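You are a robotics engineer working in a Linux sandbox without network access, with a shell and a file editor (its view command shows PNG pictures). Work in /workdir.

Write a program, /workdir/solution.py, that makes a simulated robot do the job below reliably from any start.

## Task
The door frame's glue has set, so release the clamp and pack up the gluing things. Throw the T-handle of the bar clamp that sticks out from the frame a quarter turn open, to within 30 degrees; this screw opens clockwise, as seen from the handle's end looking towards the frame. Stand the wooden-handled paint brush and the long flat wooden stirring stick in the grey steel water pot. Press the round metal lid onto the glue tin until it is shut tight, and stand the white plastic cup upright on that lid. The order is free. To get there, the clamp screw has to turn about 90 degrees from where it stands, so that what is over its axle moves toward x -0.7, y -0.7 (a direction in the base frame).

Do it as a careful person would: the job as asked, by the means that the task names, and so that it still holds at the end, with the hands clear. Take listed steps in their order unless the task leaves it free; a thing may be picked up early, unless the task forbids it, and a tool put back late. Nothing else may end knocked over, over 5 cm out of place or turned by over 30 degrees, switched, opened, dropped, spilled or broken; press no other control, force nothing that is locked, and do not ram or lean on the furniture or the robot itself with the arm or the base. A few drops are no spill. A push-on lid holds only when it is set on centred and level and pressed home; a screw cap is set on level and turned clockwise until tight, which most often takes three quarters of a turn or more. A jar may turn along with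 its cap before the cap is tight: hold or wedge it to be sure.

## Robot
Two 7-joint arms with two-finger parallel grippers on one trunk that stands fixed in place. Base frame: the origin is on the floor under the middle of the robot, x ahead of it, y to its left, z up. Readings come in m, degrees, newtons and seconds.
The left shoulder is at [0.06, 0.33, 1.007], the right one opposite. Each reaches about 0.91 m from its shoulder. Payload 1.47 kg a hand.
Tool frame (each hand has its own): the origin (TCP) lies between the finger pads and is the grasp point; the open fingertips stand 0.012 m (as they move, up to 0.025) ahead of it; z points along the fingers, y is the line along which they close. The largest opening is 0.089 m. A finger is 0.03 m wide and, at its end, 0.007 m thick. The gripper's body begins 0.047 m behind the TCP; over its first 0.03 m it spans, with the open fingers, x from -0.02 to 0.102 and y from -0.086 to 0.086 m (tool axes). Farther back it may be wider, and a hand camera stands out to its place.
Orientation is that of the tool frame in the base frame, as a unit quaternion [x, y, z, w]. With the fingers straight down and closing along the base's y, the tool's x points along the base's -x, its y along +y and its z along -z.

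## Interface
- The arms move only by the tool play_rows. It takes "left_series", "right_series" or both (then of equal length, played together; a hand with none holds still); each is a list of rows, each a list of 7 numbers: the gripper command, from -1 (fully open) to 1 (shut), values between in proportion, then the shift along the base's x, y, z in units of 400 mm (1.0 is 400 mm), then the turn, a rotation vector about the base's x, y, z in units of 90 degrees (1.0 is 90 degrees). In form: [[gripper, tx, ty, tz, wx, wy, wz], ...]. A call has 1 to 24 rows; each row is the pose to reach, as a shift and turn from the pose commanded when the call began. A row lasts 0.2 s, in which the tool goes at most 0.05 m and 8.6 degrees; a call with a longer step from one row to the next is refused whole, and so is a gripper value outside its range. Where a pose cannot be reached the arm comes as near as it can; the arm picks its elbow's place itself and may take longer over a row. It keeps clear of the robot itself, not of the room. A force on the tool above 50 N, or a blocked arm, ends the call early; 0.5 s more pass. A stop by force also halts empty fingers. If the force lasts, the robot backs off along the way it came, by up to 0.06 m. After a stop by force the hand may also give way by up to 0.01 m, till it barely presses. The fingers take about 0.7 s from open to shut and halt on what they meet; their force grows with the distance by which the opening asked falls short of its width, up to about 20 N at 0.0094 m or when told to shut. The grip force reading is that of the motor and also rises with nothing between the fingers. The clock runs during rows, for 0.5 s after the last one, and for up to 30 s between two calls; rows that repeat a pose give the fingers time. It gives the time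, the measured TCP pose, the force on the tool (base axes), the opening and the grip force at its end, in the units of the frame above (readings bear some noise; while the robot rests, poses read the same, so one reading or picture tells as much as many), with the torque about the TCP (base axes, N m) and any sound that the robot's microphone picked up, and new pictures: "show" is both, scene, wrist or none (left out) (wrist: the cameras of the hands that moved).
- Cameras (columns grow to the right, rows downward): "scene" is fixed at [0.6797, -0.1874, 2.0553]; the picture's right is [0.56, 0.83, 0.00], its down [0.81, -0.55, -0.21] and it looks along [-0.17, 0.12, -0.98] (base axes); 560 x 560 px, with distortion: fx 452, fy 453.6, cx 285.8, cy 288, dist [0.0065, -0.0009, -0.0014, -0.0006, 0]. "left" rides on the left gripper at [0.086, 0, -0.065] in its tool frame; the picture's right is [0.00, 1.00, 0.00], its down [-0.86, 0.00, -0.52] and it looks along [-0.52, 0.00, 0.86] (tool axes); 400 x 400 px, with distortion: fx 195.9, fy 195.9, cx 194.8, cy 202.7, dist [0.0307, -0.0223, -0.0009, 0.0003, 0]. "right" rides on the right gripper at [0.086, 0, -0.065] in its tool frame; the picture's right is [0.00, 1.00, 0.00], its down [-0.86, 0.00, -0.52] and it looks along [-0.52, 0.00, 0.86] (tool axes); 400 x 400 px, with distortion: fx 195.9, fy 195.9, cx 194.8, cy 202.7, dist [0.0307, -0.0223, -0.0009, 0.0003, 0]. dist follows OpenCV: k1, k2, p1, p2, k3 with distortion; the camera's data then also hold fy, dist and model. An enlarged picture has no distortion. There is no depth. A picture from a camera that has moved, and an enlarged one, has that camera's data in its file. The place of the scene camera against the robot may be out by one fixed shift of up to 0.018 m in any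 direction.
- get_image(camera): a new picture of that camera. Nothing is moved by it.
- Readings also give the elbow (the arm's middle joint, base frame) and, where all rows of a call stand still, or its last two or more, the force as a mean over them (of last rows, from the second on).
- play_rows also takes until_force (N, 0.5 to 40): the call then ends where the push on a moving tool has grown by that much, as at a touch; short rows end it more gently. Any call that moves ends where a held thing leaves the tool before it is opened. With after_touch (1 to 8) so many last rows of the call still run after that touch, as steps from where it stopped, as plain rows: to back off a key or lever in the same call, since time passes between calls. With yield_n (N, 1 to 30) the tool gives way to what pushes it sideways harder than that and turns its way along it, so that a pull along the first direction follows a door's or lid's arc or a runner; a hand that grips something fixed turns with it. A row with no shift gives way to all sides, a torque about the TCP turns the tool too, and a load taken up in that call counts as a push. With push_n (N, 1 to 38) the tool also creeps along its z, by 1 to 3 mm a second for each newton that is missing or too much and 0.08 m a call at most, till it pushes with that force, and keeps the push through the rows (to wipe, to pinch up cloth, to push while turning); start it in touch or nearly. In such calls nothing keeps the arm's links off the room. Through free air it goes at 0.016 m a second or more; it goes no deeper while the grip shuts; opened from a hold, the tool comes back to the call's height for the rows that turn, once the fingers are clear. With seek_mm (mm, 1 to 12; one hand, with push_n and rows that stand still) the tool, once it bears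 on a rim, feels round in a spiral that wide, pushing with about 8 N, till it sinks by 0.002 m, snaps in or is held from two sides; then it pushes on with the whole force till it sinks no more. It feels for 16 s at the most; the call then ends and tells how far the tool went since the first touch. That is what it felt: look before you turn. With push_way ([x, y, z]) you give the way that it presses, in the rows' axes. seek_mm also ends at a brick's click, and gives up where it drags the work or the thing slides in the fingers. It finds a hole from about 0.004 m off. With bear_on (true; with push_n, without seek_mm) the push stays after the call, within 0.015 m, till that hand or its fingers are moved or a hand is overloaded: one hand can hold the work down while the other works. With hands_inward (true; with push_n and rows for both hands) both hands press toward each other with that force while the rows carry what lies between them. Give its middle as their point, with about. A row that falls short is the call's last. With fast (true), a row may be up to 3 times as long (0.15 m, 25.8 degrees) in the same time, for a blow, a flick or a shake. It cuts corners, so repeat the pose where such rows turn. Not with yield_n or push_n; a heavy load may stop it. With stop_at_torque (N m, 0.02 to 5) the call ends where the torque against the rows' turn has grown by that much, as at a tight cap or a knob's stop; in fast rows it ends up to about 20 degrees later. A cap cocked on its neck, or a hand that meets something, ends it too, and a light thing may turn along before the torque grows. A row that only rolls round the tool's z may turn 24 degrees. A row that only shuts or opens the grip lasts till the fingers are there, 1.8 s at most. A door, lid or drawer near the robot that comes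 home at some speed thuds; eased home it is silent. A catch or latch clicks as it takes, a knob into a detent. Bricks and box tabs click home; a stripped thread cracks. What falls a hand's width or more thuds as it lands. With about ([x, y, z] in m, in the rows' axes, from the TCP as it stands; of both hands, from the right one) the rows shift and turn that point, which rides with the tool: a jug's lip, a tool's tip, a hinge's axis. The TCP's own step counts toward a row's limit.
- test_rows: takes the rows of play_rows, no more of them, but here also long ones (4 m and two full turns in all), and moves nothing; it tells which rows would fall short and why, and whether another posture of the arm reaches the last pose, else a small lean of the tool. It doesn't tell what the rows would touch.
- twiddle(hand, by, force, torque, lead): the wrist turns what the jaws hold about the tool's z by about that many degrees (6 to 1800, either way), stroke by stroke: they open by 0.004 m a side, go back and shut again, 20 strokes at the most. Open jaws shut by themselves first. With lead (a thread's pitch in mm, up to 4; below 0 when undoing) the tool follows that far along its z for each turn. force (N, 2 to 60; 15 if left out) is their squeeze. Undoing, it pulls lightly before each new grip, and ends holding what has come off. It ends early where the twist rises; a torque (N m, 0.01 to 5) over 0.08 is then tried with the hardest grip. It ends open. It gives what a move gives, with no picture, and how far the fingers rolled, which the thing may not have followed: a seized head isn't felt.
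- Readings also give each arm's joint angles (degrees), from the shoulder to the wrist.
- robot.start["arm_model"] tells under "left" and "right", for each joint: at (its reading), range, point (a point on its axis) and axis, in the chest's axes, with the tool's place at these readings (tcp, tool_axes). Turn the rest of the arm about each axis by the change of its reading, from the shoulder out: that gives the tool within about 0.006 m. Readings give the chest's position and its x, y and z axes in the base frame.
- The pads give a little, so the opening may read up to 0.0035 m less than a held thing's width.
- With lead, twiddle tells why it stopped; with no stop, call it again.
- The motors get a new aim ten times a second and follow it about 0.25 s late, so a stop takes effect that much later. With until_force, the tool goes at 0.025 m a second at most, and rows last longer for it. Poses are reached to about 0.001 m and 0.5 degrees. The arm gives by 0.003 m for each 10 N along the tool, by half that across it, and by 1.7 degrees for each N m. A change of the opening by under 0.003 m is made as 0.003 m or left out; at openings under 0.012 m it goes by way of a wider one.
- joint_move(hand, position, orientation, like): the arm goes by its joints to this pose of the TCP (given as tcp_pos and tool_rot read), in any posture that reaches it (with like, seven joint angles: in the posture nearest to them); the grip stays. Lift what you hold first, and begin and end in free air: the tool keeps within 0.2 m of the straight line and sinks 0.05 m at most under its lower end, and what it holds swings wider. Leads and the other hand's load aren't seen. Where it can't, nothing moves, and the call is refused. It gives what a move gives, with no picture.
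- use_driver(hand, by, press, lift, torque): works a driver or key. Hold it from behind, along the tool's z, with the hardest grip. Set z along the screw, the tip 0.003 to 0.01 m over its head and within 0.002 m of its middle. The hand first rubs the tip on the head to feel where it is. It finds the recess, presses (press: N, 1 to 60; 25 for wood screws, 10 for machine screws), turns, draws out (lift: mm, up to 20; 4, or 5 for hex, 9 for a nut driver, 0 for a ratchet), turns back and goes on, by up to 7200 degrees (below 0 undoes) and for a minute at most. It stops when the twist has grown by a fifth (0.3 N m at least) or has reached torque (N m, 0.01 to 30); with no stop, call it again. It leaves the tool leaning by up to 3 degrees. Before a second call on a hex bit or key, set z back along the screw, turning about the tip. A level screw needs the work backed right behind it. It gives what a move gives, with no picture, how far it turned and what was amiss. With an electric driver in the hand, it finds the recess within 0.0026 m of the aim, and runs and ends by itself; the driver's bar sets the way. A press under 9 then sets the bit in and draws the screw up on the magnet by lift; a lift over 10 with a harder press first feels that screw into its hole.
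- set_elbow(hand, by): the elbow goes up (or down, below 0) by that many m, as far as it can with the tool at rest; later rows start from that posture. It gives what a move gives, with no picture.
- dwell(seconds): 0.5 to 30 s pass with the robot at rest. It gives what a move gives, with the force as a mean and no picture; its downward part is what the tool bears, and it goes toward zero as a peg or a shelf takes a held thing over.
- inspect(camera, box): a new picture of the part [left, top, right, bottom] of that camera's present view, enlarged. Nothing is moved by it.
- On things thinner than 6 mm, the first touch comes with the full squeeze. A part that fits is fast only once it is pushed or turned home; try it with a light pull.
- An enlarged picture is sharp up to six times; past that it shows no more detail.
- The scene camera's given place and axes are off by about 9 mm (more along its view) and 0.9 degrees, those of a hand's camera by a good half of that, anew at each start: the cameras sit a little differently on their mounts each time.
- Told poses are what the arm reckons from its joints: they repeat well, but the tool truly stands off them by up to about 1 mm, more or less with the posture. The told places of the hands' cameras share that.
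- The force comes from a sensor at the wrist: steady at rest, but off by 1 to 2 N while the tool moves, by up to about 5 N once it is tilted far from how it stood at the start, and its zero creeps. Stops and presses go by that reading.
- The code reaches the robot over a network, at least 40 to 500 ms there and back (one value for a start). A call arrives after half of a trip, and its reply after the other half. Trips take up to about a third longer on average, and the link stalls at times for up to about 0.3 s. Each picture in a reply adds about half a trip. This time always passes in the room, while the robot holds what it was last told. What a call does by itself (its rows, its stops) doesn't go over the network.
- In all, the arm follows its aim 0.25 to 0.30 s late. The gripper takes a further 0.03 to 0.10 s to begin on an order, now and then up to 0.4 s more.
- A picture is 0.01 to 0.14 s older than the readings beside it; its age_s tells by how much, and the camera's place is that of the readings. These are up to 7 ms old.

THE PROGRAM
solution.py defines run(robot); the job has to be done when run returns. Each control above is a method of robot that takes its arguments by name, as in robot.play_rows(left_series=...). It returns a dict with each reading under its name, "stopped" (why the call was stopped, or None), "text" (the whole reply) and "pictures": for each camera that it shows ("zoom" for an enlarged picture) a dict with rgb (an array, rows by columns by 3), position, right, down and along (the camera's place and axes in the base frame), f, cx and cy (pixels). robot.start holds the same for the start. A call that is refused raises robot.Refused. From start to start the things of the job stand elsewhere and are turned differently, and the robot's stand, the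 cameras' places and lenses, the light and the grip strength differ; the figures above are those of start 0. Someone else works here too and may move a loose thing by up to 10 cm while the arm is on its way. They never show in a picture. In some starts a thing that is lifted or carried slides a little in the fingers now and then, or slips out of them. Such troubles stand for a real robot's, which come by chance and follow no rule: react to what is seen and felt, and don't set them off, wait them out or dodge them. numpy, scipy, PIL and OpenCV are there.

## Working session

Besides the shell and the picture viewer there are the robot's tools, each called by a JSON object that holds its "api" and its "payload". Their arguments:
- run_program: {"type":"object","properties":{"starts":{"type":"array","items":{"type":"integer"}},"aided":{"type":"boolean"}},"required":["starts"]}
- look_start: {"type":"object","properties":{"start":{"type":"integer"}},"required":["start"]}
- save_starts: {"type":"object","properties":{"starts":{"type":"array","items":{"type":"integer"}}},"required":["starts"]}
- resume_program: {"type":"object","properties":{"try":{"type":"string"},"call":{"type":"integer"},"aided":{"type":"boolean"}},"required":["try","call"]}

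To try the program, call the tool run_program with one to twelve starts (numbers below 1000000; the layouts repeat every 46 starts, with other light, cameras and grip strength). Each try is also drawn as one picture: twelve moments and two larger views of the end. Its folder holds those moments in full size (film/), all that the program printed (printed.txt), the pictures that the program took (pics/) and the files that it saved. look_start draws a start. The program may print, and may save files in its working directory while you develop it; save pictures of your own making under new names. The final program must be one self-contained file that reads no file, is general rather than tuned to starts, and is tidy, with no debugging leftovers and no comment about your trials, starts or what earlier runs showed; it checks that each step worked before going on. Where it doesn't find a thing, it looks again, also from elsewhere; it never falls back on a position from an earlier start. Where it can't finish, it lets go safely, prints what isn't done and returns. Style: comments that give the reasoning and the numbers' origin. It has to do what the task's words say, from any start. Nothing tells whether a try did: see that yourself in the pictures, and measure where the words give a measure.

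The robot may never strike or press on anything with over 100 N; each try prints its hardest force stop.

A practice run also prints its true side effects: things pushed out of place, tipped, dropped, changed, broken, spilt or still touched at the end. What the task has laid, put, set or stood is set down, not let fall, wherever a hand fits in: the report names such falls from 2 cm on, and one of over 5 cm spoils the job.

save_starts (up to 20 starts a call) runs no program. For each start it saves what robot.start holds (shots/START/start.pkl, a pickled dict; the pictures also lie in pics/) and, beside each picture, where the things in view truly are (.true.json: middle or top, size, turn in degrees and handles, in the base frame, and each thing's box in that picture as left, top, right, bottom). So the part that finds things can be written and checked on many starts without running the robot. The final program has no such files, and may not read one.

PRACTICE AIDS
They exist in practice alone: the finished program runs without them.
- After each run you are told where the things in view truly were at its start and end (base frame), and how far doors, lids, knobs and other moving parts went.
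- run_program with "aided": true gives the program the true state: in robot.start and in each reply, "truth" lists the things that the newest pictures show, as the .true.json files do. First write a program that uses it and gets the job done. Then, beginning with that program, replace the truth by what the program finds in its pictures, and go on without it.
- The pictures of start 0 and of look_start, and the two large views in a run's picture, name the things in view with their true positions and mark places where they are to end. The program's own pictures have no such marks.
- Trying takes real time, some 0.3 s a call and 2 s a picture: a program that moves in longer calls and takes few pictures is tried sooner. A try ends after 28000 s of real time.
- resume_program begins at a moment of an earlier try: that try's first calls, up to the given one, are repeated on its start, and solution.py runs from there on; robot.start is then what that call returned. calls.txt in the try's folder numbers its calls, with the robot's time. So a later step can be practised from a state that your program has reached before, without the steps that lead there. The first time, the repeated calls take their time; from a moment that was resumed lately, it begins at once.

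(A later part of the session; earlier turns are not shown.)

```bash
cd /workdir && cat src/e_job.py
```

```text
# ------------------------------------------------------------------------------------ the job

PARK = np.array([-110.0, -35.0, 0.0, 115.0, 0.0, 100.0, 0.0])    # folded high, out to its own side
AZIMUTHS = range(0, 360, 20)
DRAG_OPENING = 0.02     # two fingertips side by side keep what they drag from spinning
OVERHANG = 0.030        # of the lid over the frame's edge: a good bite, its middle still 25 mm in
CUP_GRIP = 0.071        # 5 mm under the rim's width: the thin cup gives and is held with about 5 N


@dataclass
class Rod:
    """The brush or the stick.  Its own frame: x toward the end that goes down, z out of its face."""
    half_length: float
    half_width: float
    thickness: float
    grips: dict         # where it may be held (along x from its middle): its width there
    opening: float      # of the fingers as they come down around it
    either_end: bool    # whether it may stand on either end


RODS = {"brush": Rod(0.111, 0.026, 0.017, {-0.06: 0.028, -0.035: 0.022}, 0.05, False),
        "stick": Rod(0.151, 0.0105, 0.008, {-0.07: 0.02, -0.035: 0.02, -0.105: 0.02, 0.0: 0.02}, 0.042, True)}


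def fingertips_at(point, azimuth, tilt, opening):
    """The tool's pose at which the fingertips just touch a level face at this point."""
    tool = hand_pose(point, azimuth, tilt)
    corner = (FINGER_HALF - 0.001) * abs(np.sin(np.radians(tilt)))      # the tips' edges are bevelled
    return shifted(backed(tool, tip_ahead(opening)), corner * UP)


def rod_grasp(rod, thing, end, grip, pitch):
    """The tool's pose to take a lying rod at, and the rod's own frame.

    The fingers point toward the end that will go down by pitch, so that the hand is above its
    grip once the rod is upright.  The camera is on that end's side and keeps the rod in view.
    """
    azimuth = thing.azimuth + 180.0 * (end < 0)
    frame = pose(at_height(thing.place, BENCH + rod.thickness / 2), turn(azimuth * UP))
    # Tilted, the fingers cover the rod best about 9 mm behind the middle of their tips.
    point = at_height(thing.place, BENCH) + (grip + 0.009 * min(pitch / 30, 1)) * flat(azimuth)
    return fingertips_at(point, azimuth, pitch, rod.grips[grip]), frame


def rod_balls(rod, held):
    """Balls that cover a rod, in the tool frame; held is the rod's pose in that frame."""
    radius = max(rod.thickness / 2, 0.008)
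    side = max(rod.half_width - radius, 0.0)
    points = [[x, y * side * (x > 0), 0.0] for y in (-1, 1)
              for x in np.linspace(radius - rod.half_length, rod.half_length - radius, 9)]
    return np.column_stack([apply(held, np.unique(points, axis=0)), np.full(len(np.unique(points, axis=0)), radius)])


class Job:
    def __init__(self, robot):
        self.robot = robot
        self.arms = [Arm(robot, "right"), Arm(robot, "left")]
        self.eyes = Eyes(robot)
        self.things = self.eyes.things
        self.done = set()
        self.carrying = None        # the arm, and the way by which it picked up what it holds
        self.pot_side = None        # azimuth from the pot to the hand that stood the first rod in it

    # -------------------------------------------------------------------- the room and planning

    def solids(self, arm, without=()):
        """What this arm has to keep clear of, while the other one is parked."""
        other = self.arms[1 - self.arms.index(arm)]
        middle = (other.chain.shoulder + other.place) / 2
        solids = {"plate": Solid(np.array([0.01, 0.0]), 0.745, halves=(0.14, 0.42)),
                  "mast": Solid(np.array([-0.05, 0.0]), 2.0, 0.05),
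                  "other arm": Solid(other.chain.shoulder, 1.4, 0.16)}
        if other.parked:
            solids["other hand"] = Solid(middle, 1.5, 0.25)
        if "frame" not in self.things:      # nothing seen yet: stay over all that a bench may hold
            return {**solids, "bench": Solid(np.zeros(2), 1.0, halves=(2.0, 2.0))}
        frame = self.things["frame"]        # the stile's outer corner, and the way that it runs

        def block(along, outward, top):
            centre = frame.place + np.mean(along) * frame.along + np.mean(outward) * frame.across
            return Solid(centre, top, 0.0, frame.azimuth, (np.ptp(along) / 2, np.ptp(outward) / 2))
        solids.update(bench=block((-1.0, 2.0), (-1.5, 0.012), BENCH),
                      stile=block((0.0, 2.0), (-STILE_WIDTH, 0.0), FRAME),
                      rail=block((0.12, 0.27), (-1.0, -STILE_WIDTH), FRAME),
                      clamp=block((0.18, 0.23), (0.0, 0.35), 0.86),
                      wall=block((-2.0, 2.0), (1.5, 2.0), 2.5), shelf=block((-2.0, -1.2), (-2.0, 2.0), 2.5))
        solids.update({f"clutter {count}": solid for count, solid in enumerate(self.eyes.clutter)})
        for name, thing in self.things.items():
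            if name == "handle":
                solids[name] = Solid(thing.place, AXLE + 0.012 + BAR_HALF * (name in self.done), 0.012,
                                     thing.azimuth, (0.01, BAR_HALF * (name not in self.done)))
            elif name in RODS and name in self.done:        # it leans somewhere over the pot
                solids[name] = Solid(thing.place, POT_FLOOR + 2 * RODS[name].half_length, 0.035, thing.azimuth,
                                     (0.02, 0.0) if name == "brush" else (0.09, 0.06))
            elif name in RODS:
                solids[name] = Solid(thing.place, BENCH + RODS[name].thickness, 0.0, thing.azimuth,
                                     (RODS[name].half_length, RODS[name].half_width))
            elif name != "frame":
                radius = {"tin": TIN_RADIUS, "lid": LID_RADIUS, "cup": CUP_RADIUS, "pot": POT_RADIUS}[name]
                solids[name] = Solid(thing.place, thing.place[2], radius)
        return {name: solid for name, solid in solids.items() if name not in without}

    def park(self, arm):
        if not arm.parked:
            arm.travel(PARK, self.solids(arm))
            arm.parked = True

    def rate(self, ways, opening, touched=(), without=(), arm=None):
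        """The ways that can be gone, best first.  Calling in the other arm costs a little."""
        rated = []
        for each in ([arm] if arm else self.arms) if ways else ():
            extra = 0.0 if each is self.arms[0] else 1.5
            rated += [replace(way, cost=way.cost + extra)
                      for way in rate_ways(each, ways, self.solids(each, without), opening, touched)]
        return sorted(rated, key=lambda way: way.cost)

    def begin(self, ways, opening, touched=(), without=(), arm=None):
        """Take an arm to the first pose of the best way that the robot agrees to, and return it."""
        refusal = "no way within reach"
        for way in self.rate(ways, opening, touched, without, arm)[:6]:
            arm = way.arm
            self.park(self.arms[1 - self.arms.index(arm)])
            if opening != arm.opening:
                arm.grip(opening)
            try:
                arm.travel(way.posture, self.solids(arm, without if self.carrying else ()), way.poses[0])
            except NoRoute as trouble:
                refusal = str(trouble)
                continue
            if arm.can_go(way.poses[1:]):
                return way
        raise NoRoute(refusal)

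    def approach(self, name, make_way, choices, opening, touched=(), without=(), arm=None):
        """Bring a hand to a thing, looking at it anew from each of the way's first poses.

        make_way(thing, *choice) lays a way out.  It is laid out again after each look; if the
        thing is no longer about where the plan had it, the planning begins again.
        """
        choices = list(choices)
        for _ in range(4):
            planned = self.things[name]
            ways = [replace(make_way(planned, *choice), note=choice) for choice in choices]
            way = self.begin(ways, opening, touched, without, arm)
            for stage in range(2):
                if stage:
                    way.arm.move(way.poses[stage])
                thing = self.eyes.look(way.arm, name)
                if apart(thing.place, planned.place) > 0.02 or abs(wrap(thing.azimuth - planned.azimuth)) > 8:
                    way.arm.move(way.poses[0])
                    break
                way = replace(way, poses=make_way(thing, *way.note).poses)
            else:
                way.arm.move(way.poses[1])
                return way
        raise Trouble(f"the {name} does not stay in one place")

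    def view(self, target, distance, azimuths=AZIMUTHS, arm=None):
        """Put a hand's camera over the target, looking down as steeply as it can; returns the arm."""
        ways = []
        for azimuth, lean in product(azimuths, (-30, -15, 0, 15, 30)):
            sight = hand_pose(target, azimuth, lean)[:3, 2]
            axes = hand_pose(target, azimuth, lean + CAMERA_LEAN)[:3, :3]
            ways.append(Way([pose(target - distance * sight - axes @ CAMERA_PLACE, axes)], (lean / 20) ** 2))
        return self.begin(ways, FULL_OPEN if arm is None or not self.carrying else arm.opening, arm=arm).arm

    def survey(self):
        for arm in self.arms:
            self.park(arm)
        self.eyes.survey()

    def land(self, arm, goal, slack, force=2.0):
        """Lower the hand till it touches, which should be at the goal; returns how much higher it was."""
        if arm.place[2] > goal[2, 3] + slack + 0.006:
            arm.move(shifted(goal, (slack + 0.004) * UP), step=0.02)
        if not arm.feel(shifted(goal, -slack * UP), force):
            raise Trouble("the hand met nothing where it should have touched")
        high = arm.place[2] - goal[2, 3]
        if high > slack:
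            raise Trouble("the hand touched something too early")
        return high

    def lift(self, arm, height, opening):
        """Lift what has been gripped, noting how to put it back should the rest go wrong."""
        way = Way([shifted(arm.pose, height * UP), arm.pose], note=opening, posture=arm.posture)
        self.carrying = arm, way
        arm.move(way.poses[0], step=0.01)
        way.posture = arm.posture
        if not arm.holds():
            raise Trouble("it slipped out of the fingers")

    def drag(self, name, strokes, depth):
        """Slide a flat thing under the fingertips, which are pressed in by depth.

        strokes(thing) lists what would do: where to press on it, where to go, and at what cost.
        """
        def make_way(thing, number, azimuth, tilt):
            *points, cost = strokes(thing)[number]
            start, end = (fingertips_at(point, azimuth, tilt, DRAG_OPENING) for point in points)
            return Way([shifted(backed(start, 0.09), 0.02 * UP), shifted(start, 0.03 * UP), start, end,
                        shifted(end, 0.03 * UP), backed(shifted(end, 0.03 * UP), 0.07)], cost + (tilt / 30) ** 2)

        way = self.approach(name, make_way, product(range(len(strokes(self.things[name]))), AZIMUTHS, (0, 15, 30, 45)),
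                            DRAG_OPENING, touched=(name, "bench", "stile", "rail") + ("tin",) * (name == "lid"))
        arm, (start, end) = way.arm, way.poses[2:4]
        sink = (self.land(arm, start, 0.005) - depth) * UP
        arm.push(shifted(start, sink), shifted(end, sink), step=0.006)
        arm.move(*way.poses[4:])
        thing = self.things[name]
        self.things[name] = replace(thing, place=thing.place + end[:3, 3] - start[:3, 3])
        self.eyes.look(arm, name)

    # -------------------------------------------------------------------------------- the clamp

    def open_clamp(self):
        """Push one end of the T-handle down and round with the shut fingers; about 2 N turn it.

        The handle's azimuth points along the screw to the frame.  Seen that way the screw opens
        clockwise, so the end on the right has to go down.  The hand leans to that side, the more so
        the farther the bar has turned, which keeps it clear of the end that rises.
        """
        def on_bar(handle, angle, lean, aside, roll, gap=0.0):
            tilt = lean + (50.0 - lean) * angle / 90.0
            spoke = turn(angle * handle.along) @ -handle.across
            face = np.cross(spoke, handle.along)
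            corner = 0.007 * abs(np.sin(np.radians(tilt - angle)))      # a fingertip is 7 mm thick
            point = handle.place + 0.062 * spoke + (BAR_RADIUS + corner + gap) * face
            tool = hand_pose(point, handle.azimuth + 90, tilt, roll) @ pose(np.zeros(3), turn([0, aside, 0]))
            return backed(tool, tip_ahead(0.0))

        def make_way(handle, *style):
            arc = [on_bar(handle, angle, *style) for angle in (0, 30, 60, 90)]
            away = shifted(arc[-1], -0.03 * handle.across)
            return Way([on_bar(handle, 0, *style, 0.13), on_bar(handle, 0, *style, 0.06), *arc,
                        away, shifted(away, 0.17 * UP)], abs(style[1]) / 25)

        way = self.approach("handle", make_way, product((10, 30), (0, -15, 15, -30, 30), (90, -90)),
                            0.0, without=("handle",))
        arm, handle = way.arm, self.things["handle"]
        angle = self.eyes.bar_angle(arm)
        for _ in range(3):
            if abs(angle - 90) < 15:
                arm.move(way.poses[0] if angle == 0 else way.poses[-1])
                return
            if not -20 < angle < 90:
                break
            arm.move(on_bar(handle, angle, *way.note, 0.03))
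            arm.push(*(on_bar(handle, each, *way.note) for each in np.linspace(angle, 91, 10)))
            arm.move(*way.poses[-2:])
            angle = self.eyes.bar_angle(arm)
        raise Trouble(f"the clamp's handle stands at {angle:.0f} degrees")

    # ---------------------------------------------------------------------------------- the lid

    def overhang(self, lid):
        """How far the lid lies out over the edge of the frame, or of the bench if it is down there."""
        frame = self.things["frame"]
        edge = 0.0 if lid.place[2] > FRAME else 0.012       # the bench reaches a little past the stile
        return (lid.place - frame.place) @ frame.across + LID_RADIUS - edge

    def slide_lid_out(self):
        """The lid is too wide for the jaws and too flat to lift: slide it out over the frame's edge."""
        frame = self.things["frame"]

        def strokes(lid):
            along = (lid.place - frame.place) @ frame.along
            wanted = np.clip(along, 0.05, 0.085) if lid.place[2] > FRAME else min(along, -0.09)
            shift = (OVERHANG - self.overhang(lid)) * frame.across + (wanted - along) * frame.along
            # Pressed a little behind its middle it cannot tip over the edge; it creeps back by 8 %.
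            grip = lid.place - 0.008 * frame.across
            return [(grip, grip + 1.08 * shift, 0.0)]

        for _ in range(4):
            if abs(self.overhang(self.things["lid"]) - OVERHANG) < 0.006:
                return
            self.drag("lid", strokes, 0.0012)
        raise Trouble("the lid does not slide to the edge")
< truncated lines 280-297 >
... 0.045), 0.08 * UP)],
                            (skew / 20) ** 2 + abs(swing) / 90, note=reach))
        way = self.begin(ways, 0.024, touched=("stile", "bench", "tin"), without=("lid",))
        arm, pinch, laid = way.arm, way.poses[2], way.poses[5]
        arm.move(way.poses[1], backed(pinch, 0.035))
        if arm.feel(pinch, 3.0):
            if apart(arm.place, pinch[:3, 3]) > 0.006:
                raise Trouble("the fingers ran into something beside the lid")
            arm.move(backed(arm.pose, 0.002))
        arm.grip(0.0)
        if not 0.004 < arm.width < 0.012:
            raise Trouble("the fingers missed the lid")
        self.lift(arm, 0.015, 0.024)
        arm.move(*way.poses[3:5], step=0.025)
        self.land(arm, laid, 0.008, 1.5)
        arm.grip(0.018)
        self.carrying = None
        middle = backed(arm.pose, -way.note - tip_ahead(0.024))[:3, 3]
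        self.things["lid"] = Thing(at_height(middle, TIN_TOP + LID_THICK))
        arm.move(backed(arm.pose, 0.045), step=0.01)
        arm.move(way.poses[7])

    def seat_lid(self):
        """Slide the lid over the rim till its plug drops into the opening, which centres it."""
        tin = self.things["tin"]

        def strokes(lid):
            # Pressed behind its middle it stays level.  Once it has dropped in, the fingers slip on.
            toward = unit(at_height(tin.place - lid.place, 0.0))
            grip = lid.place - 0.01 * toward
            return [(grip, grip + toward * (1.08 * apart(tin.place, lid.place) + 0.003), 0.0)]

        for _ in range(5):
            self.drag("lid", strokes, 0.0015)
            if apart(self.things["lid"].place, tin.place) < 0.0025:
                return
        raise Trouble("the lid does not drop into the tin's opening")

    def press_lid(self):
        """Press the middle of the lid harder and harder, till it snaps home."""
        def make_way(lid, azimuth):
            touch = fingertips_at(at_height(lid.place, LID_SHUT + 0.001), azimuth, 0, DRAG_OPENING)
            return Way([shifted(touch, 0.09 * UP), shifted(touch, 0.03 * UP), touch, shifted(touch, -0.005 * UP)])
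        way = self.approach("lid", make_way, product(AZIMUTHS), DRAG_OPENING, touched=("lid", "tin"))
        arm = way.arm
        rest = arm.force
        before = self.land(arm, way.poses[2], 0.005)
        snapped = False
        for _ in range(24):
            push = arm.force - rest
            if snapped or push[2] > 45.0:
                break
            # The arm gives sideways as it presses; going with that force keeps the tin from tipping.
            arm.push(shifted(arm.aim, 0.0003 * at_height(push, 0.0) - 0.0025 * UP))
            snapped = "snap" in arm.text or "click" in arm.text
            print("press", arm.force - rest, (arm.place - way.poses[2][:3, 3]) * 1000, snapped)
        arm.push(shifted(way.poses[2], 0.006 * UP))
        after = self.land(arm, way.poses[2], 0.005)
        print("before/after", before, after)
        arm.move(way.poses[0])
        if not snapped:
            raise Trouble("the lid did not snap home")
        self.things["lid"] = replace(self.things["lid"], place=at_height(self.things["lid"].place, LID_SHUT))

    def shut_tin(self):
        if self.things["lid"].place[2] < TIN_TOP:
            self.slide_lid_out()
            self.carry_lid()
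        if apart(self.things["lid"].place, self.things["tin"].place) > 0.0025:
            self.seat_lid()
        self.press_lid()

    # ---------------------------------------------------------------------------------- the cup

    def stack_cup(self):
        """Take the cup just under its rim, lightly, and set it down on the middle of the lid."""
        def make_way(cup, azimuth, tilt, swing):
            grasp = hand_pose(cup.place - 0.006 * UP, azimuth, tilt)
            placed = hand_pose(self.things["lid"].place + (CUP_HEIGHT - 0.006) * UP, azimuth + swing, tilt)
            over, lifted = shifted(placed, 0.025 * UP), shifted(grasp, 0.03 * UP)
            # A stretched arm cannot lift straight up, so a far cup comes nearer as it rises.
            share = max(apart(cup.place, placed[:3, 3]) - 0.2, 0.0) / apart(cup.place, placed[:3, 3])
            high = shifted(grasp, at_height(share * (placed - grasp)[:3, 3], over[2, 3] - grasp[2, 3]))
            return Way([backed(grasp, 0.13), backed(grasp, 0.07), grasp, lifted, high, over, placed,
                        backed(placed, 0.08), shifted(backed(placed, 0.1), 0.03 * UP)],
                       ((tilt - 35) / 20) ** 2 + abs(swing) / 120)
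        way = self.approach("cup", make_way,
                            product(AZIMUTHS, (20, 35, 45, 55, 62), range(-120, 121, 30)),
                            FULL_OPEN, touched=("cup",))
        arm, placed = way.arm, way.poses[6]
        if arm.feel(way.poses[2], 2.5):
            raise Trouble("a finger met the cup's rim")
        arm.grip(CUP_GRIP)
        if not CUP_GRIP + 0.002 < arm.width < 0.08:
            raise Trouble("the fingers missed the cup")
        self.lift(arm, 0.03, FULL_OPEN)
        arm.move(*way.poses[4:6], step=0.025)
        self.land(arm, placed, 0.012, 1.5)
        arm.grip(FULL_OPEN)
        self.carrying = None
        self.things["cup"] = Thing(self.things["lid"].place + CUP_HEIGHT * UP)
        arm.move(backed(arm.pose, 0.08), step=0.02)
        if apart(self.eyes.look(arm, "cup").place, self.things["lid"].place) > 0.02:
            raise Trouble("the cup is not on the middle of the lid")
        arm.move(way.poses[8])

    # -------------------------------------------------------------------------- brush and stick

    def ways_into_pot(self, name, held):
        """Ways to stand the held rod in the pot, with the hand on any side of it.

        The first rod is leant away from the hand, which leaves a gap on the hand's side for the
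        second one.
        """
        rod, pot, ways = RODS[name], self.things["pot"], []
        sides = AZIMUTHS if self.pot_side is None else self.pot_side + np.arange(-30, 31, 15)
        for side in sides:
            toward = flat(side)
            foot = pot.place if self.pot_side is None else pot.place + 0.019 * flat(self.pot_side)

            def tool_at(height, lean, aside=0.0):
                axes = turn(-lean * np.cross(UP, toward)) @ np.column_stack([-UP, np.cross(toward, -UP), toward])
                middle = at_height(foot, height) + aside * toward - rod.half_length * axes[:, 0]
                return pose(middle, axes) @ np.linalg.inv(held)
            leant = tool_at(POT_FLOOR + 0.002, 6.0)
            away = shifted(backed(leant, 0.05), 0.02 * toward)
            ways.append(Way([tool_at(POT_TOP + 0.05, 0, 0.06), tool_at(POT_TOP + 0.02, 0), tool_at(POT_FLOOR, 0),
                             leant, away, shifted(away, 0.04 * toward + 0.03 * UP)],
                            0.0 if self.pot_side is None else abs(side - self.pot_side) / 40,
                            rod_balls(rod, held), side))
        return ways

    def rod_styles(self, name):
        """The grasps (place on the rod, pitch) in which it can be stood in the pot, and their costs."""
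        rod, styles = RODS[name], {}
        for (rank, grip), pitch in product(enumerate(rod.grips), (45, 30, 15, 0)):
            grasp, frame = rod_grasp(rod, self.things[name], 1, grip, pitch)
            ways = self.ways_into_pot(name, np.linalg.inv(grasp) @ frame)
            for best in self.rate(ways, rod.opening, ("pot", "bench", "brush"), (name,), self.arms[0])[:1]:
                styles[grip, pitch] = best.cost + 0.5 * rank + ((pitch - 30) / 30) ** 2
        if not styles:
            raise NoRoute(f"no way to stand the {name} in the pot")
        return styles

    def rod_picking(self, name, styles):
        """How a way to pick the rod up is laid out, and the choices for it."""
        rod = RODS[name]

        def make_way(thing, end, *style):
            grasp = rod_grasp(rod, thing, end, *style)[0]
            inward = unit(at_height(self.arms[0].chain.shoulder - thing.place, 0.0))
            hover, low = shifted(grasp, 0.11 * UP + 0.03 * inward), shifted(grasp, 0.04 * UP)
            return Way([hover, low, grasp, low, hover], styles[style])
        return make_way, [(end, *style) for end in ((1, -1) if rod.either_end else (1,)) for style in styles]

    def ready_rod(self, name, styles):
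        """Drag a rod that lies too far out, or too close to other things, to where it is easier to take."""
        rod, arm = RODS[name], self.arms[0]
        make_way, choices = self.rod_picking(name, styles)

        def strain(thing):      # what the best grasp of a rod that lay there would cost over an easy one
            best = self.rate([make_way(thing, *choice) for choice in choices], rod.opening, ("bench",), (name,), arm)
            return best[0].cost - min(styles.values()) if best else 9.0

        for _ in range(3):
            thing, options = self.things[name], []
            now = strain(thing)
            if now < 3.5:
                return
            solids = self.solids(arm, (name, "bench")).values()
            line = at_height(thing.place, BENCH) + np.linspace(-1, 1, 13)[:, None] * rod.half_length * thing.along
            for azimuth, length in product(range(0, 360, 30), (0.05, 0.1, 0.15)):
                shift = length * flat(azimuth)
                swept = line + np.linspace(0, 1, 9)[:, None, None] * shift
                gaps = np.min([solid.distance(swept).min(1) for solid in solids], 0) - rod.half_width
                if gaps[1:].min() > min(0.015, gaps[0] - 0.002) and self.on_bench(swept[-1]):
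                    moved = replace(thing, place=thing.place + shift)
                    nearer = apart(thing.place, arm.chain.shoulder) - apart(moved.place, arm.chain.shoulder)
                    options.append((strain(moved) + 5 * length - 6 * nearer, shift))
            options = sorted((each for each in options if each[0] < now), key=lambda each: each[0])[:5]
            print("drag", name, now, options)
            try:
                self.drag(name, lambda seen: [(seen.place, seen.place + shift, cost) for cost, shift in options], 0.002)
            except NoRoute:
                return

    def pick_rod(self, name):
        """Pick the rod up in a grasp that can stand it in the pot; returns its pose in the hand."""
        rod, arm, styles = RODS[name], self.arms[0], self.rod_styles(name)
        self.ready_rod(name, styles)
        way = self.approach(name, *self.rod_picking(name, styles), rod.opening, (name, "bench"), arm=arm)
        print(name, "grasp", way.note, round(way.cost, 2))
        self.land(arm, way.poses[2], 0.005)
        arm.move(shifted(arm.pose, 0.0015 * UP))
        arm.grip(0.0)
        if abs(arm.width - rod.grips[way.note[1]]) > 0.007:
            raise Trouble(f"the fingers missed the {name}")
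        held = np.linalg.inv(arm.pose) @ rod_grasp(rod, self.things[name], *way.note)[1]
        self.lift(arm, 0.04, rod.opening)
        arm.load = rod_balls(rod, held)
        arm.move(way.poses[4], step=0.02)
        return held

    def on_bench(self, points):
        frame = self.things["frame"]
        return ((points - frame.place) @ frame.across).max() < -0.01

    def stand_in_pot(self, name):
        if name == "brush":     # once the brush stands, it may bar the way to a stick that lies far out
            self.ready_rod("stick", self.rod_styles("stick"))
        arm, held = self.arms[0], self.pick_rod(name)
        held = self.eyes.in_hand(arm, name, held)
        way = self.begin(self.ways_into_pot(name, held), arm.opening, ("pot", "bench", "brush"), (name,), arm)
        print(name, "side", way.note, round(way.cost, 2))
        held = self.eyes.in_hand(arm, name, held)
        way = replace(way, poses=next(each for each in self.ways_into_pot(name, held) if each.note == way.note).poses)
        arm.move(way.poses[1], step=0.02)
        arm.feel(shifted(way.poses[2], -0.008 * UP), 1.5)
        high = arm.place[2] - way.poses[2][2, 3]
        print("high", high)
        if high > 0.02:
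            raise Trouble(f"the {name} does not go down into the pot")
        arm.feel(shifted(way.poses[3], high * UP), 1.5)
        arm.grip(0.045)
        self.carrying, arm.load = None, NO_LOAD
        arm.move(*way.poses[4:], step=0.02)
        self.pot_side = way.note if self.pot_side is None else self.pot_side
        self.things[name] = Thing(self.things["pot"].place - 0.02 * flat(way.note), way.note)

    # ------------------------------------------------------------------------- all of the steps

    def withdraw(self, arm):
        """Draw the hand back from whatever it is at: along the fingers, then up, as far as the arm can."""
        for goal in (backed(arm.pose, 0.05), shifted(backed(arm.pose, 0.06), 0.07 * UP)):
            try:
                arm.move(goal, step=0.02)
            except Trouble:
                pass

    def put_back(self):
        """Set what is still in the hand down where it was taken from, and let go."""
        (arm, way), self.carrying = self.carrying, None
        if arm.holds():
            try:
                arm.move(shifted(arm.pose, np.clip(1.12 - arm.place[2], 0.0, 0.13) * UP), step=0.02)
                arm.travel(way.posture, self.solids(arm, RODS), way.poses[0])
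                arm.feel(shifted(way.poses[1], -0.005 * UP), 2.0)
            except Trouble as trouble:
                print(f"  could not put it back: {trouble}")
        arm.load = NO_LOAD
        arm.grip(way.note)

    def recover(self):
        if self.carrying:
            self.put_back()
        for arm in self.arms:
            if not arm.parked:
                if arm.holds():
                    arm.grip(min(arm.width + 0.015, FULL_OPEN))
                self.withdraw(arm)
        self.survey()

    def work(self):
        self.survey()
        self.calibrate()
        steps = {"handle": self.open_clamp, "lid": self.shut_tin, "cup": self.stack_cup,
                 "brush": lambda: self.stand_in_pot("brush"), "stick": lambda: self.stand_in_pot("stick")}
        for name, step in steps.items():
            for _ in range(3):
                try:
                    step()
                    self.done.add(name)
                    print("done", name)
                    break
                except Trouble as trouble:
                    print(f"{name}: {trouble}")
                    self.recover()
        self.survey()

    def calibrate(self):
        """Look at tin and lid from three sides and two heights, to learn how the cameras really sit."""
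        arm = self.arms[0]
        middle = (self.things["tin"].place + self.things["lid"].place) / 2
        outward = bearing(middle - arm.chain.shoulder)
        for side, distance in ((-90, 0.26), (0, 0.36), (90, 0.26)):
            self.view(middle, distance, outward + side + np.array([0, -20, 20]), arm)
            self.eyes.take_in(arm)


def run(robot):
    Job(robot).work()
```

```bash
cd /workdir && sed -n 276,300p src/e_job.py; cat src/d1_see.py
```

```text
            if abs(self.overhang(self.things["lid"]) - OVERHANG) < 0.006:
                return
            self.drag("lid", strokes, 0.0012)
        raise Trouble("the lid does not slide to the edge")

    def carry_lid(self):
        """Pinch the overhanging part with level fingers and lay the lid on the tin's rim."""
        frame, lid, tin = (self.things[name] for name in ("frame", "lid", "tin"))
        inside = LID_RADIUS - self.overhang(lid)     # from the lid's middle to the edge under it
        ways = []
        for skew, roll, swing in product((0, -10, 10, -20, 20, -30, 30), (90, -90), range(-120, 121, 20)):
            azimuth = frame.azimuth - 90 + skew
            # The lower finger stops 3 mm short of the frame's side, and later 4 mm outside the tin.
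            reach = (inside + 0.003 + FINGER_HALF * abs(np.sin(np.radians(skew)))) / np.cos(np.radians(skew))
            pinch = hand_pose(lid.place - LID_THICK / 2 * UP, azimuth, 90, roll)
            pinch = backed(pinch, reach + tip_ahead(0.024))
            laid = hand_pose(tin.place + LID_THICK / 2 * UP, azimuth + swing, 90, roll)
            laid = backed(laid, TIN_RADIUS + 0.004 + tip_ahead(0.018))
            over = shifted(laid, 0.03 * UP)
            ways.append(Way([shifted(backed(pinch, 0.05), 0.11 * UP), backed(pinch, 0.05), pinch,
                             shifted(pinch, (over[2, 3] - pinch[2, 3]) * UP), over, laid, backed(laid, 0.045),
                             shifted(backed(laid, 0.045), 0.08 * UP)],
                            (skew / 20) ** 2 + abs(swing) / 90, note=reach))
        way = self.begin(ways, 0.024, touched=("stile", "bench", "tin"), without=("lid",))
        arm, pinch, laid = way.arm, way.poses[2], way.poses[5]


# ------------------------------------------------------------------- finding shapes in pictures

# Pictures are read as three logarithmic tones: lightness, red over green, and green over blue.
# Steps in these do not change with a camera's brightness or colour cast.  Each kind of edge is
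# the weights that make a clear step from outside to inside count 1; EITHER ignores the sign.
LIGHTER, DARKER, WOOD, ORANGE, EITHER = range(5)
KINDS = np.array([[5, 0, 0], [-5, 0, 0], [2, 5, 4], [0, 10, 1], [4, 10, 8]], np.float32)


def strength(kind, step):
    return np.sqrt(step ** 2 @ KINDS[kind] ** 2) if kind == EITHER else step @ KINDS[kind]


def edge(kind, corners, spacing, radius=0.0, half_height=0.0):
    """Pieces of an edge through the corners (x, y, z), which has the inside on its left.

    A rounded edge is given by its axis and radius, an upright side by its middle and half height.
    Each row holds a piece's place, direction, kind, radius and half height.
    """
    corners = np.array(corners, float)
    run = np.concatenate([[0.0], np.cumsum(np.linalg.norm(np.diff(corners, axis=0), axis=1))])
    cuts = np.linspace(0.0, run[-1], max(round(run[-1] / spacing), 1) + 1)
    ends = np.column_stack([np.interp(cuts, run, column) for column in corners.T])
    return np.hstack([(ends[1:] + ends[:-1]) / 2, unit(np.diff(ends, axis=0)),
                      np.tile([kind, radius, half_height], (len(ends) - 1, 1))])


def ring(kind, radius, count=48):
    return edge(kind, [radius * flat(azimuth) for azimuth in range(0, 361, 2)], 2 * np.pi * radius / count)


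def mirrored(*edges):
    """The edges together with their mirror images in the thing's long axis."""
    half = np.vstack(edges)
    return np.vstack([half, half * [1, -1, 1, -1, 1, -1, 1, 1, 1]])


@dataclass
class Shape:
    """A thing's outline in its own frame, as pieces of edges."""
    pieces: np.ndarray
    cell: float             # of the grid on which it is searched for
    symmetry: float         # it looks the same after a turn by this angle; 0 for a round thing
    sure: float             # a fit in which this share of the outline is seen is the thing
    shade: tuple = ()       # two radii, and the limits of how much lighter it is at the first

    @property
    def kinds(self):
        return self.pieces[:, 6].astype(int)

    @property
    def extent(self):
        return np.hypot(self.pieces[:, 0], self.pieces[:, 1]).max() + self.pieces[:, 7].max()

    def seen_from(self, eye):
        """The points of the outline as it appears from there, and their outward normals."""
        points, tangents, (radius, half_height) = self.pieces[:, :3], self.pieces[:, 3:6], self.pieces[:, 7:].T
        normals = unit(np.cross(tangents, eye - points))
        return points + radius[:, None] * normals + np.outer(half_height * np.sign(normals[:, 2]), UP), normals


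SHAPES = {
    # The frame's origin is the stile's outer corner; the rail joins 0.12 to 0.26 along it.
    "frame": Shape(np.vstack([edge(ORANGE, [(*corner, -0.0215) for corner in corners], 0.02, 0.0, 0.0215) for corners in (
        [(0.5, 0), (0, 0)], [(0, 0), (0, -0.06)], [(0.12, -0.16), (0.12, -0.45)],
        [(0.26, -0.45), (0.26, -0.15)], [(0.28, -STILE_WIDTH), (0.5, -STILE_WIDTH)])]), 0.008, 360, 0.4),
    # The handle's origin is its hub: cross bar, its end, hub, the hub's two faces, screw.
    "handle": Shape(mirrored(
        edge(EITHER, [(0, 0.016, 0), (0, 0.073, 0)], 0.005, BAR_RADIUS),
        edge(EITHER, [(0, 0.073, 0), (0, 0.016, 0)], 0.005, BAR_RADIUS),
        edge(EITHER, [(0.004, BAR_HALF, 0), (-0.004, BAR_HALF, 0)], 0.002, 0.0, 0.004),
        edge(EITHER, [(0.018, 0, 0), (0.009, 0, 0)], 0.004, 0.011),
        edge(EITHER, [(-0.009, 0, 0), (-0.018, 0, 0)], 0.004, 0.011),
        edge(EITHER, [(-0.018, 0.007, 0), (-0.018, 0, 0)], 0.003, 0.0, 0.009),
        edge(EITHER, [(0.068, 0, 0), (0.024, 0, 0)], 0.008, 0.0055)), 0.0025, 360, 0.6),
    # Round things differ in the size of their rims, and in how light they are inside.
    "lid": Shape(np.vstack([ring(EITHER, LID_RADIUS), ring(DARKER, 0.045)]), 0.002, 0, 0.55, (0.03, 0.05, -0.4, 0.5)),
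    "tin": Shape(np.vstack([ring(DARKER, 0.048), ring(LIGHTER, 0.0595, 24)]), 0.002, 0, 0.55, (0.035, 0.05, -9, -0.3)),
    "cup": Shape(np.vstack([ring(DARKER, 0.0373), ring(LIGHTER, 0.039)]), 0.002, 0, 0.42, (0.034, 0.065, 0.0, 9)),
    "pot": Shape(ring(DARKER, 0.0347), 0.0015, 0, 0.62, (0.028, 0.055, -9, 0.1)),
    # The brush: handle, the ferrule's two ends and its side, bristles.
    "brush": Shape(mirrored(
        edge(WOOD, [(x, y, -0.0085) for x, y in (
            (0.015, 0.0185), (0.003, 0.0168), (-0.012, 0.0113), (-0.022, 0.0066), (-0.032, 0.0045), (-0.042, 0.005),
            (-0.057, 0.0073), (-0.08, 0.0098), (-0.094, 0.009), (-0.105, 0.0055), (-0.109, 0.0))], 0.006, 0.006),
        edge(ORANGE, [(0.015, 0, -0.001), (0.015, 0.02, -0.001)], 0.006),
        edge(DARKER, [(0.052, 0.022, -0.001), (0.052, 0, -0.001)], 0.006),
        edge(EITHER, [(0.052, 0.0195, -0.0085), (0.016, 0.0195, -0.0085)], 0.009, 0.006),
        edge(DARKER, [(0.106, 0.0215, -0.0085), (0.056, 0.021, -0.0085)], 0.01, 0.005)), 0.003, 360, 0.55),
    # The stick tapers to a point.
    "stick": Shape(mirrored(
        edge(WOOD, [(0.149, 0.001, -0.004), (0.144, 0.005, -0.004), (0.112, 0.0092, -0.004)], 0.005, 0.0, 0.004),
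        edge(WOOD, [(0.112, 0.0092, -0.004), (-0.147, 0.0104, -0.004)], 0.009, 0.0, 0.004),
        edge(WOOD, [(-0.15, 0.006, -0.004), (-0.15, 0, -0.004)], 0.002, 0.0, 0.004)), 0.003, 180, 0.7)}


def twist(amounts):
    """The pose that is a shift (m) and a turn (radians) away."""
    return pose(amounts[:3], Rotation.from_rotvec(amounts[3:]).as_matrix())


def onto(eye, point, height):
    """Where the line of sight through the point is at this height."""
    return eye + (point - eye) * (height - eye[..., 2:]) / (point - eye)[..., 2:]


def level_grid(centre, offsets):
    """Points on a level square around the centre: x grows with the columns, y with the rows."""
    return centre + np.stack(np.meshgrid(offsets, offsets, 0.0), -1)[:, :, 0]


class Picture:
    """A picture with its camera, set right by what is known of the mount's error."""

    def __init__(self, camera, data, mount, balls=NO_LOAD):
        self.camera, self.told = camera, pose(data["position"], np.column_stack([data["right"], data["down"], data["along"]]))
        self.pose, self.balls = self.told @ twist(mount), balls
        self.eye = self.pose[:3, 3]
        self.focus, self.middle = np.array([data["f"], data.get("fy", data["f"])]), np.array([data["cx"], data["cy"]])
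        self.distortion, self.size = data.get("dist", np.zeros(5)), len(data["rgb"])
        # The 10 keep the grain of dark parts from passing for colour.
        red, green, blue = np.log(data["rgb"].astype(np.float32) + 10).transpose(2, 0, 1)
        self.tones = np.dstack([(red + green + blue) / 3, red - green, green - blue])
        # What the robot's own parts (balls in the base frame) hide is unknown.
        pixels = np.stack(np.meshgrid(*[np.arange(self.size)] * 2), -1)
        rays = unit(np.dstack([(pixels - self.middle) / self.focus, np.ones(pixels.shape[:2])]))
        for centre, radius in zip((balls[:, :3] - self.eye) @ self.pose[:3, :3], balls[:, 3]):
            if np.linalg.norm(centre) > 1.5 * radius:
                self.tones[rays @ centre > np.sqrt(centre @ centre - radius ** 2)] = np.nan

    def project(self, points):
        local = (points - self.eye) @ self.pose[:3, :3]
        x, y = np.moveaxis(local[..., :2] / np.maximum(local[..., 2:], 1e-3), -1, 0).clip(-1.6, 1.6)
        (k1, k2, p1, p2, k3), square = self.distortion, x * x + y * y
        grow = 1 + square * (k1 + square * (k2 + square * k3))
        bent = np.stack([x * grow + 2 * p1 * x * y + p2 * (square + 2 * x * x),
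                         y * grow + 2 * p2 * x * y + p1 * (square + 2 * y * y)], -1)
        return bent * self.focus + self.middle

    def pixel_at(self, point):
        """The size of a pixel there."""
        return max((point - self.eye) @ self.pose[:3, 2], 0.05) / self.focus[0]

    def tones_at(self, points):
        """The tones at a two-dimensional array of points; NaN where they are out of view."""
        return cv2.remap(self.tones, self.project(points).astype(np.float32), None, cv2.INTER_LINEAR,
                         borderValue=(np.nan,) * 3)

    def plan(self, centre, cells, cell):
        """The level plane around the centre as a map, so many cells each way."""
        tones = self.tones_at(level_grid(centre, (np.arange(-2 * cells, 2 * cells + 2) - 0.5) * cell / 2))
        return cv2.resize(tones, None, fx=0.5, fy=0.5, interpolation=cv2.INTER_AREA)

    def search(self, shape, centre, reach, azimuths, count, allowed=None):
        """The likeliest places for the shape to lie, within reach of the centre and at its height.

        allowed(places) tells where it can be at all.  Of equal places the more central one wins.
        """
        cells, margin = int(reach / shape.cell), int(shape.extent / shape.cell) + 2
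        plan = self.plan(centre, cells + margin, shape.cell)
        slope_y, slope_x = (2 * slope for slope in np.gradient(plan, axis=(0, 1)))

        @lru_cache(None)
        def edges(kind, azimuth):
            """How much each cell looks like an edge that faces that way; one out of view is a third."""
            cos, sin, _ = flat(azimuth).astype(np.float32)
            clear = (strength(kind, -slope_x * cos - slope_y * sin)
                     - 0.7 * np.abs(strength(kind, slope_x * sin - slope_y * cos))).clip(0, 1)
            clear = np.nan_to_num(clear, nan=0.3).astype(np.float32)
            return (clear + cv2.dilate(clear, np.ones((3, 3)))) / 2

        size = 2 * cells + 1
        scores = np.zeros((len(azimuths), size, size), np.float32)
        for score, azimuth in zip(scores, azimuths):
            axes = turn(azimuth * UP)
            points, normals = (each @ axes.T for each in shape.seen_from((self.eye - centre) @ axes))
            points = onto(self.eye - centre, points, 0.0)
            for kind, (x, y, _), normal in zip(shape.kinds, np.round(points / shape.cell).astype(int) + margin, normals):
                x, y = np.clip([x, y], 0, 2 * margin)
                score += edges(kind, 15 * round(bearing(normal) / 15))[y:y + size, x:x + size]
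        places, found = level_grid(centre, np.arange(-cells, cells + 1) * shape.cell), []
        best = scores.max(0) * (1 - 0.1 * np.linalg.norm(places - centre, axis=-1))
        if allowed:
            best *= allowed(places)
        while len(found) < count and best.max() > 0:
            y, x = np.unravel_index(best.argmax(), best.shape)
            found.append(Thing(places[y, x], azimuths[scores[:, y, x].argmax()]))
            cv2.circle(best, (int(x), int(y)), int(0.3 * margin) + 1, 0, -1)
        return found

    def fit(self, shape, guess, freedom, reach):
        """Move the shape from the guess onto the picture's edges, which are sought within reach.

        Each row of freedom is a likely error of the guess, as a twist in the shape's frame.
        Returns the pose, and the share of the outline that is seen there.
        """
        amounts, pixel = np.zeros(len(freedom)), max(self.pixel_at(guess[:3, 3]), 0.0005)
        fine = max(pixel, 0.0008)       # the outlines are no truer than this
        for reach in (max(reach, 3 * fine), 3 * fine):
            placed = guess @ twist(amounts @ freedom)
            points, normals = shape.seen_from(apply(np.linalg.inv(placed), self.eye[None])[0])
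            offsets = np.arange(-int(4 * reach / pixel) - 4, int(4 * reach / pixel) + 5) * pixel / 4
            lines = points[:, None] + offsets[:, None] * normals[:, None]
            tones = np.mean([self.tones_at(apply(placed, lines + aside * fine * shape.pieces[:, None, 3:6]))
                             for aside in (-2, -1, 0, 1, 2)], 0)
            steps = np.array([strength(kind, line[:-8] - line[8:]) for kind, line in zip(shape.kinds, tones)])
            known = np.isfinite(steps)
            steps, offsets = np.nan_to_num(steps), offsets[4:-4]
            # The logarithm would shift an edge toward its dark side, so it is undone to place it.
            plain = steps * np.nan_to_num(np.exp((tones[:, :-8, 0] + tones[:, 8:, 0]) / 2))
            peaks = steps.clip(0, 1) * (plain >= cv2.dilate(plain, np.ones((1, 9))))
            peaks[:, [0, -1]] = 0
            # Each piece is drawn to the peaks in a window that narrows as the pieces come to agree.
            rates, before = np.hstack([normals, np.cross(points, normals)]) @ freedom.T, amounts
            for window in np.geomspace(reach / 2, 0.7 * fine, 12):
                misses = offsets - (rates @ (amounts - before))[:, None]
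                pulls = peaks ** 2 * np.exp(-0.5 * (misses / window) ** 2)
                trust = 1 / (pulls.sum(1) + 0.2) / window ** 2
                amounts = amounts + np.linalg.solve(
                    rates.T * (trust * pulls.sum(1)) @ rates + np.eye(len(amounts)),
                    rates.T @ (trust * (pulls * misses).sum(1)) - amounts)
        seen = (peaks * np.exp(-0.5 * (misses / fine) ** 4)).max(1)
        in_view = (known | (np.abs(misses) > fine)).all(1)
        return guess @ twist(amounts @ freedom), seen[in_view].sum() / max(in_view.sum(), 0.6 * len(seen))

    def fit_lying(self, shape, thing):
        """Fit a thing that lies at a known height; the camera may be a little nearer or farther."""
        sight = (thing.place - self.eye) @ thing.pose[:3, :3]
        freedom = np.diag([0.01, 0.01, 0.0, 0.0, 0.0, 0.05 * bool(shape.symmetry)])
        freedom[2, :3] = 0.003 * unit(sight) + 0.015 * sight
        placed, score = self.fit(shape, thing.pose, freedom, 2.5 * shape.cell)
        if shape.shade:
            circle = np.array([flat(azimuth) for azimuth in range(0, 360, 10)])
            inner, outer = self.tones_at(apply(placed, np.multiply.outer(shape.shade[:2], circle)))[..., 0]
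            lighter = (inner - outer)[np.isfinite(inner - outer)]
            score *= len(lighter) > 0 and shape.shade[2] < np.median(lighter) < shape.shade[3]
        azimuth = thing.azimuth + wrap(bearing(placed[:3, 0]) - thing.azimuth)
        return Thing(onto(self.eye, placed[:3, 3], thing.place[2]), azimuth), score
```

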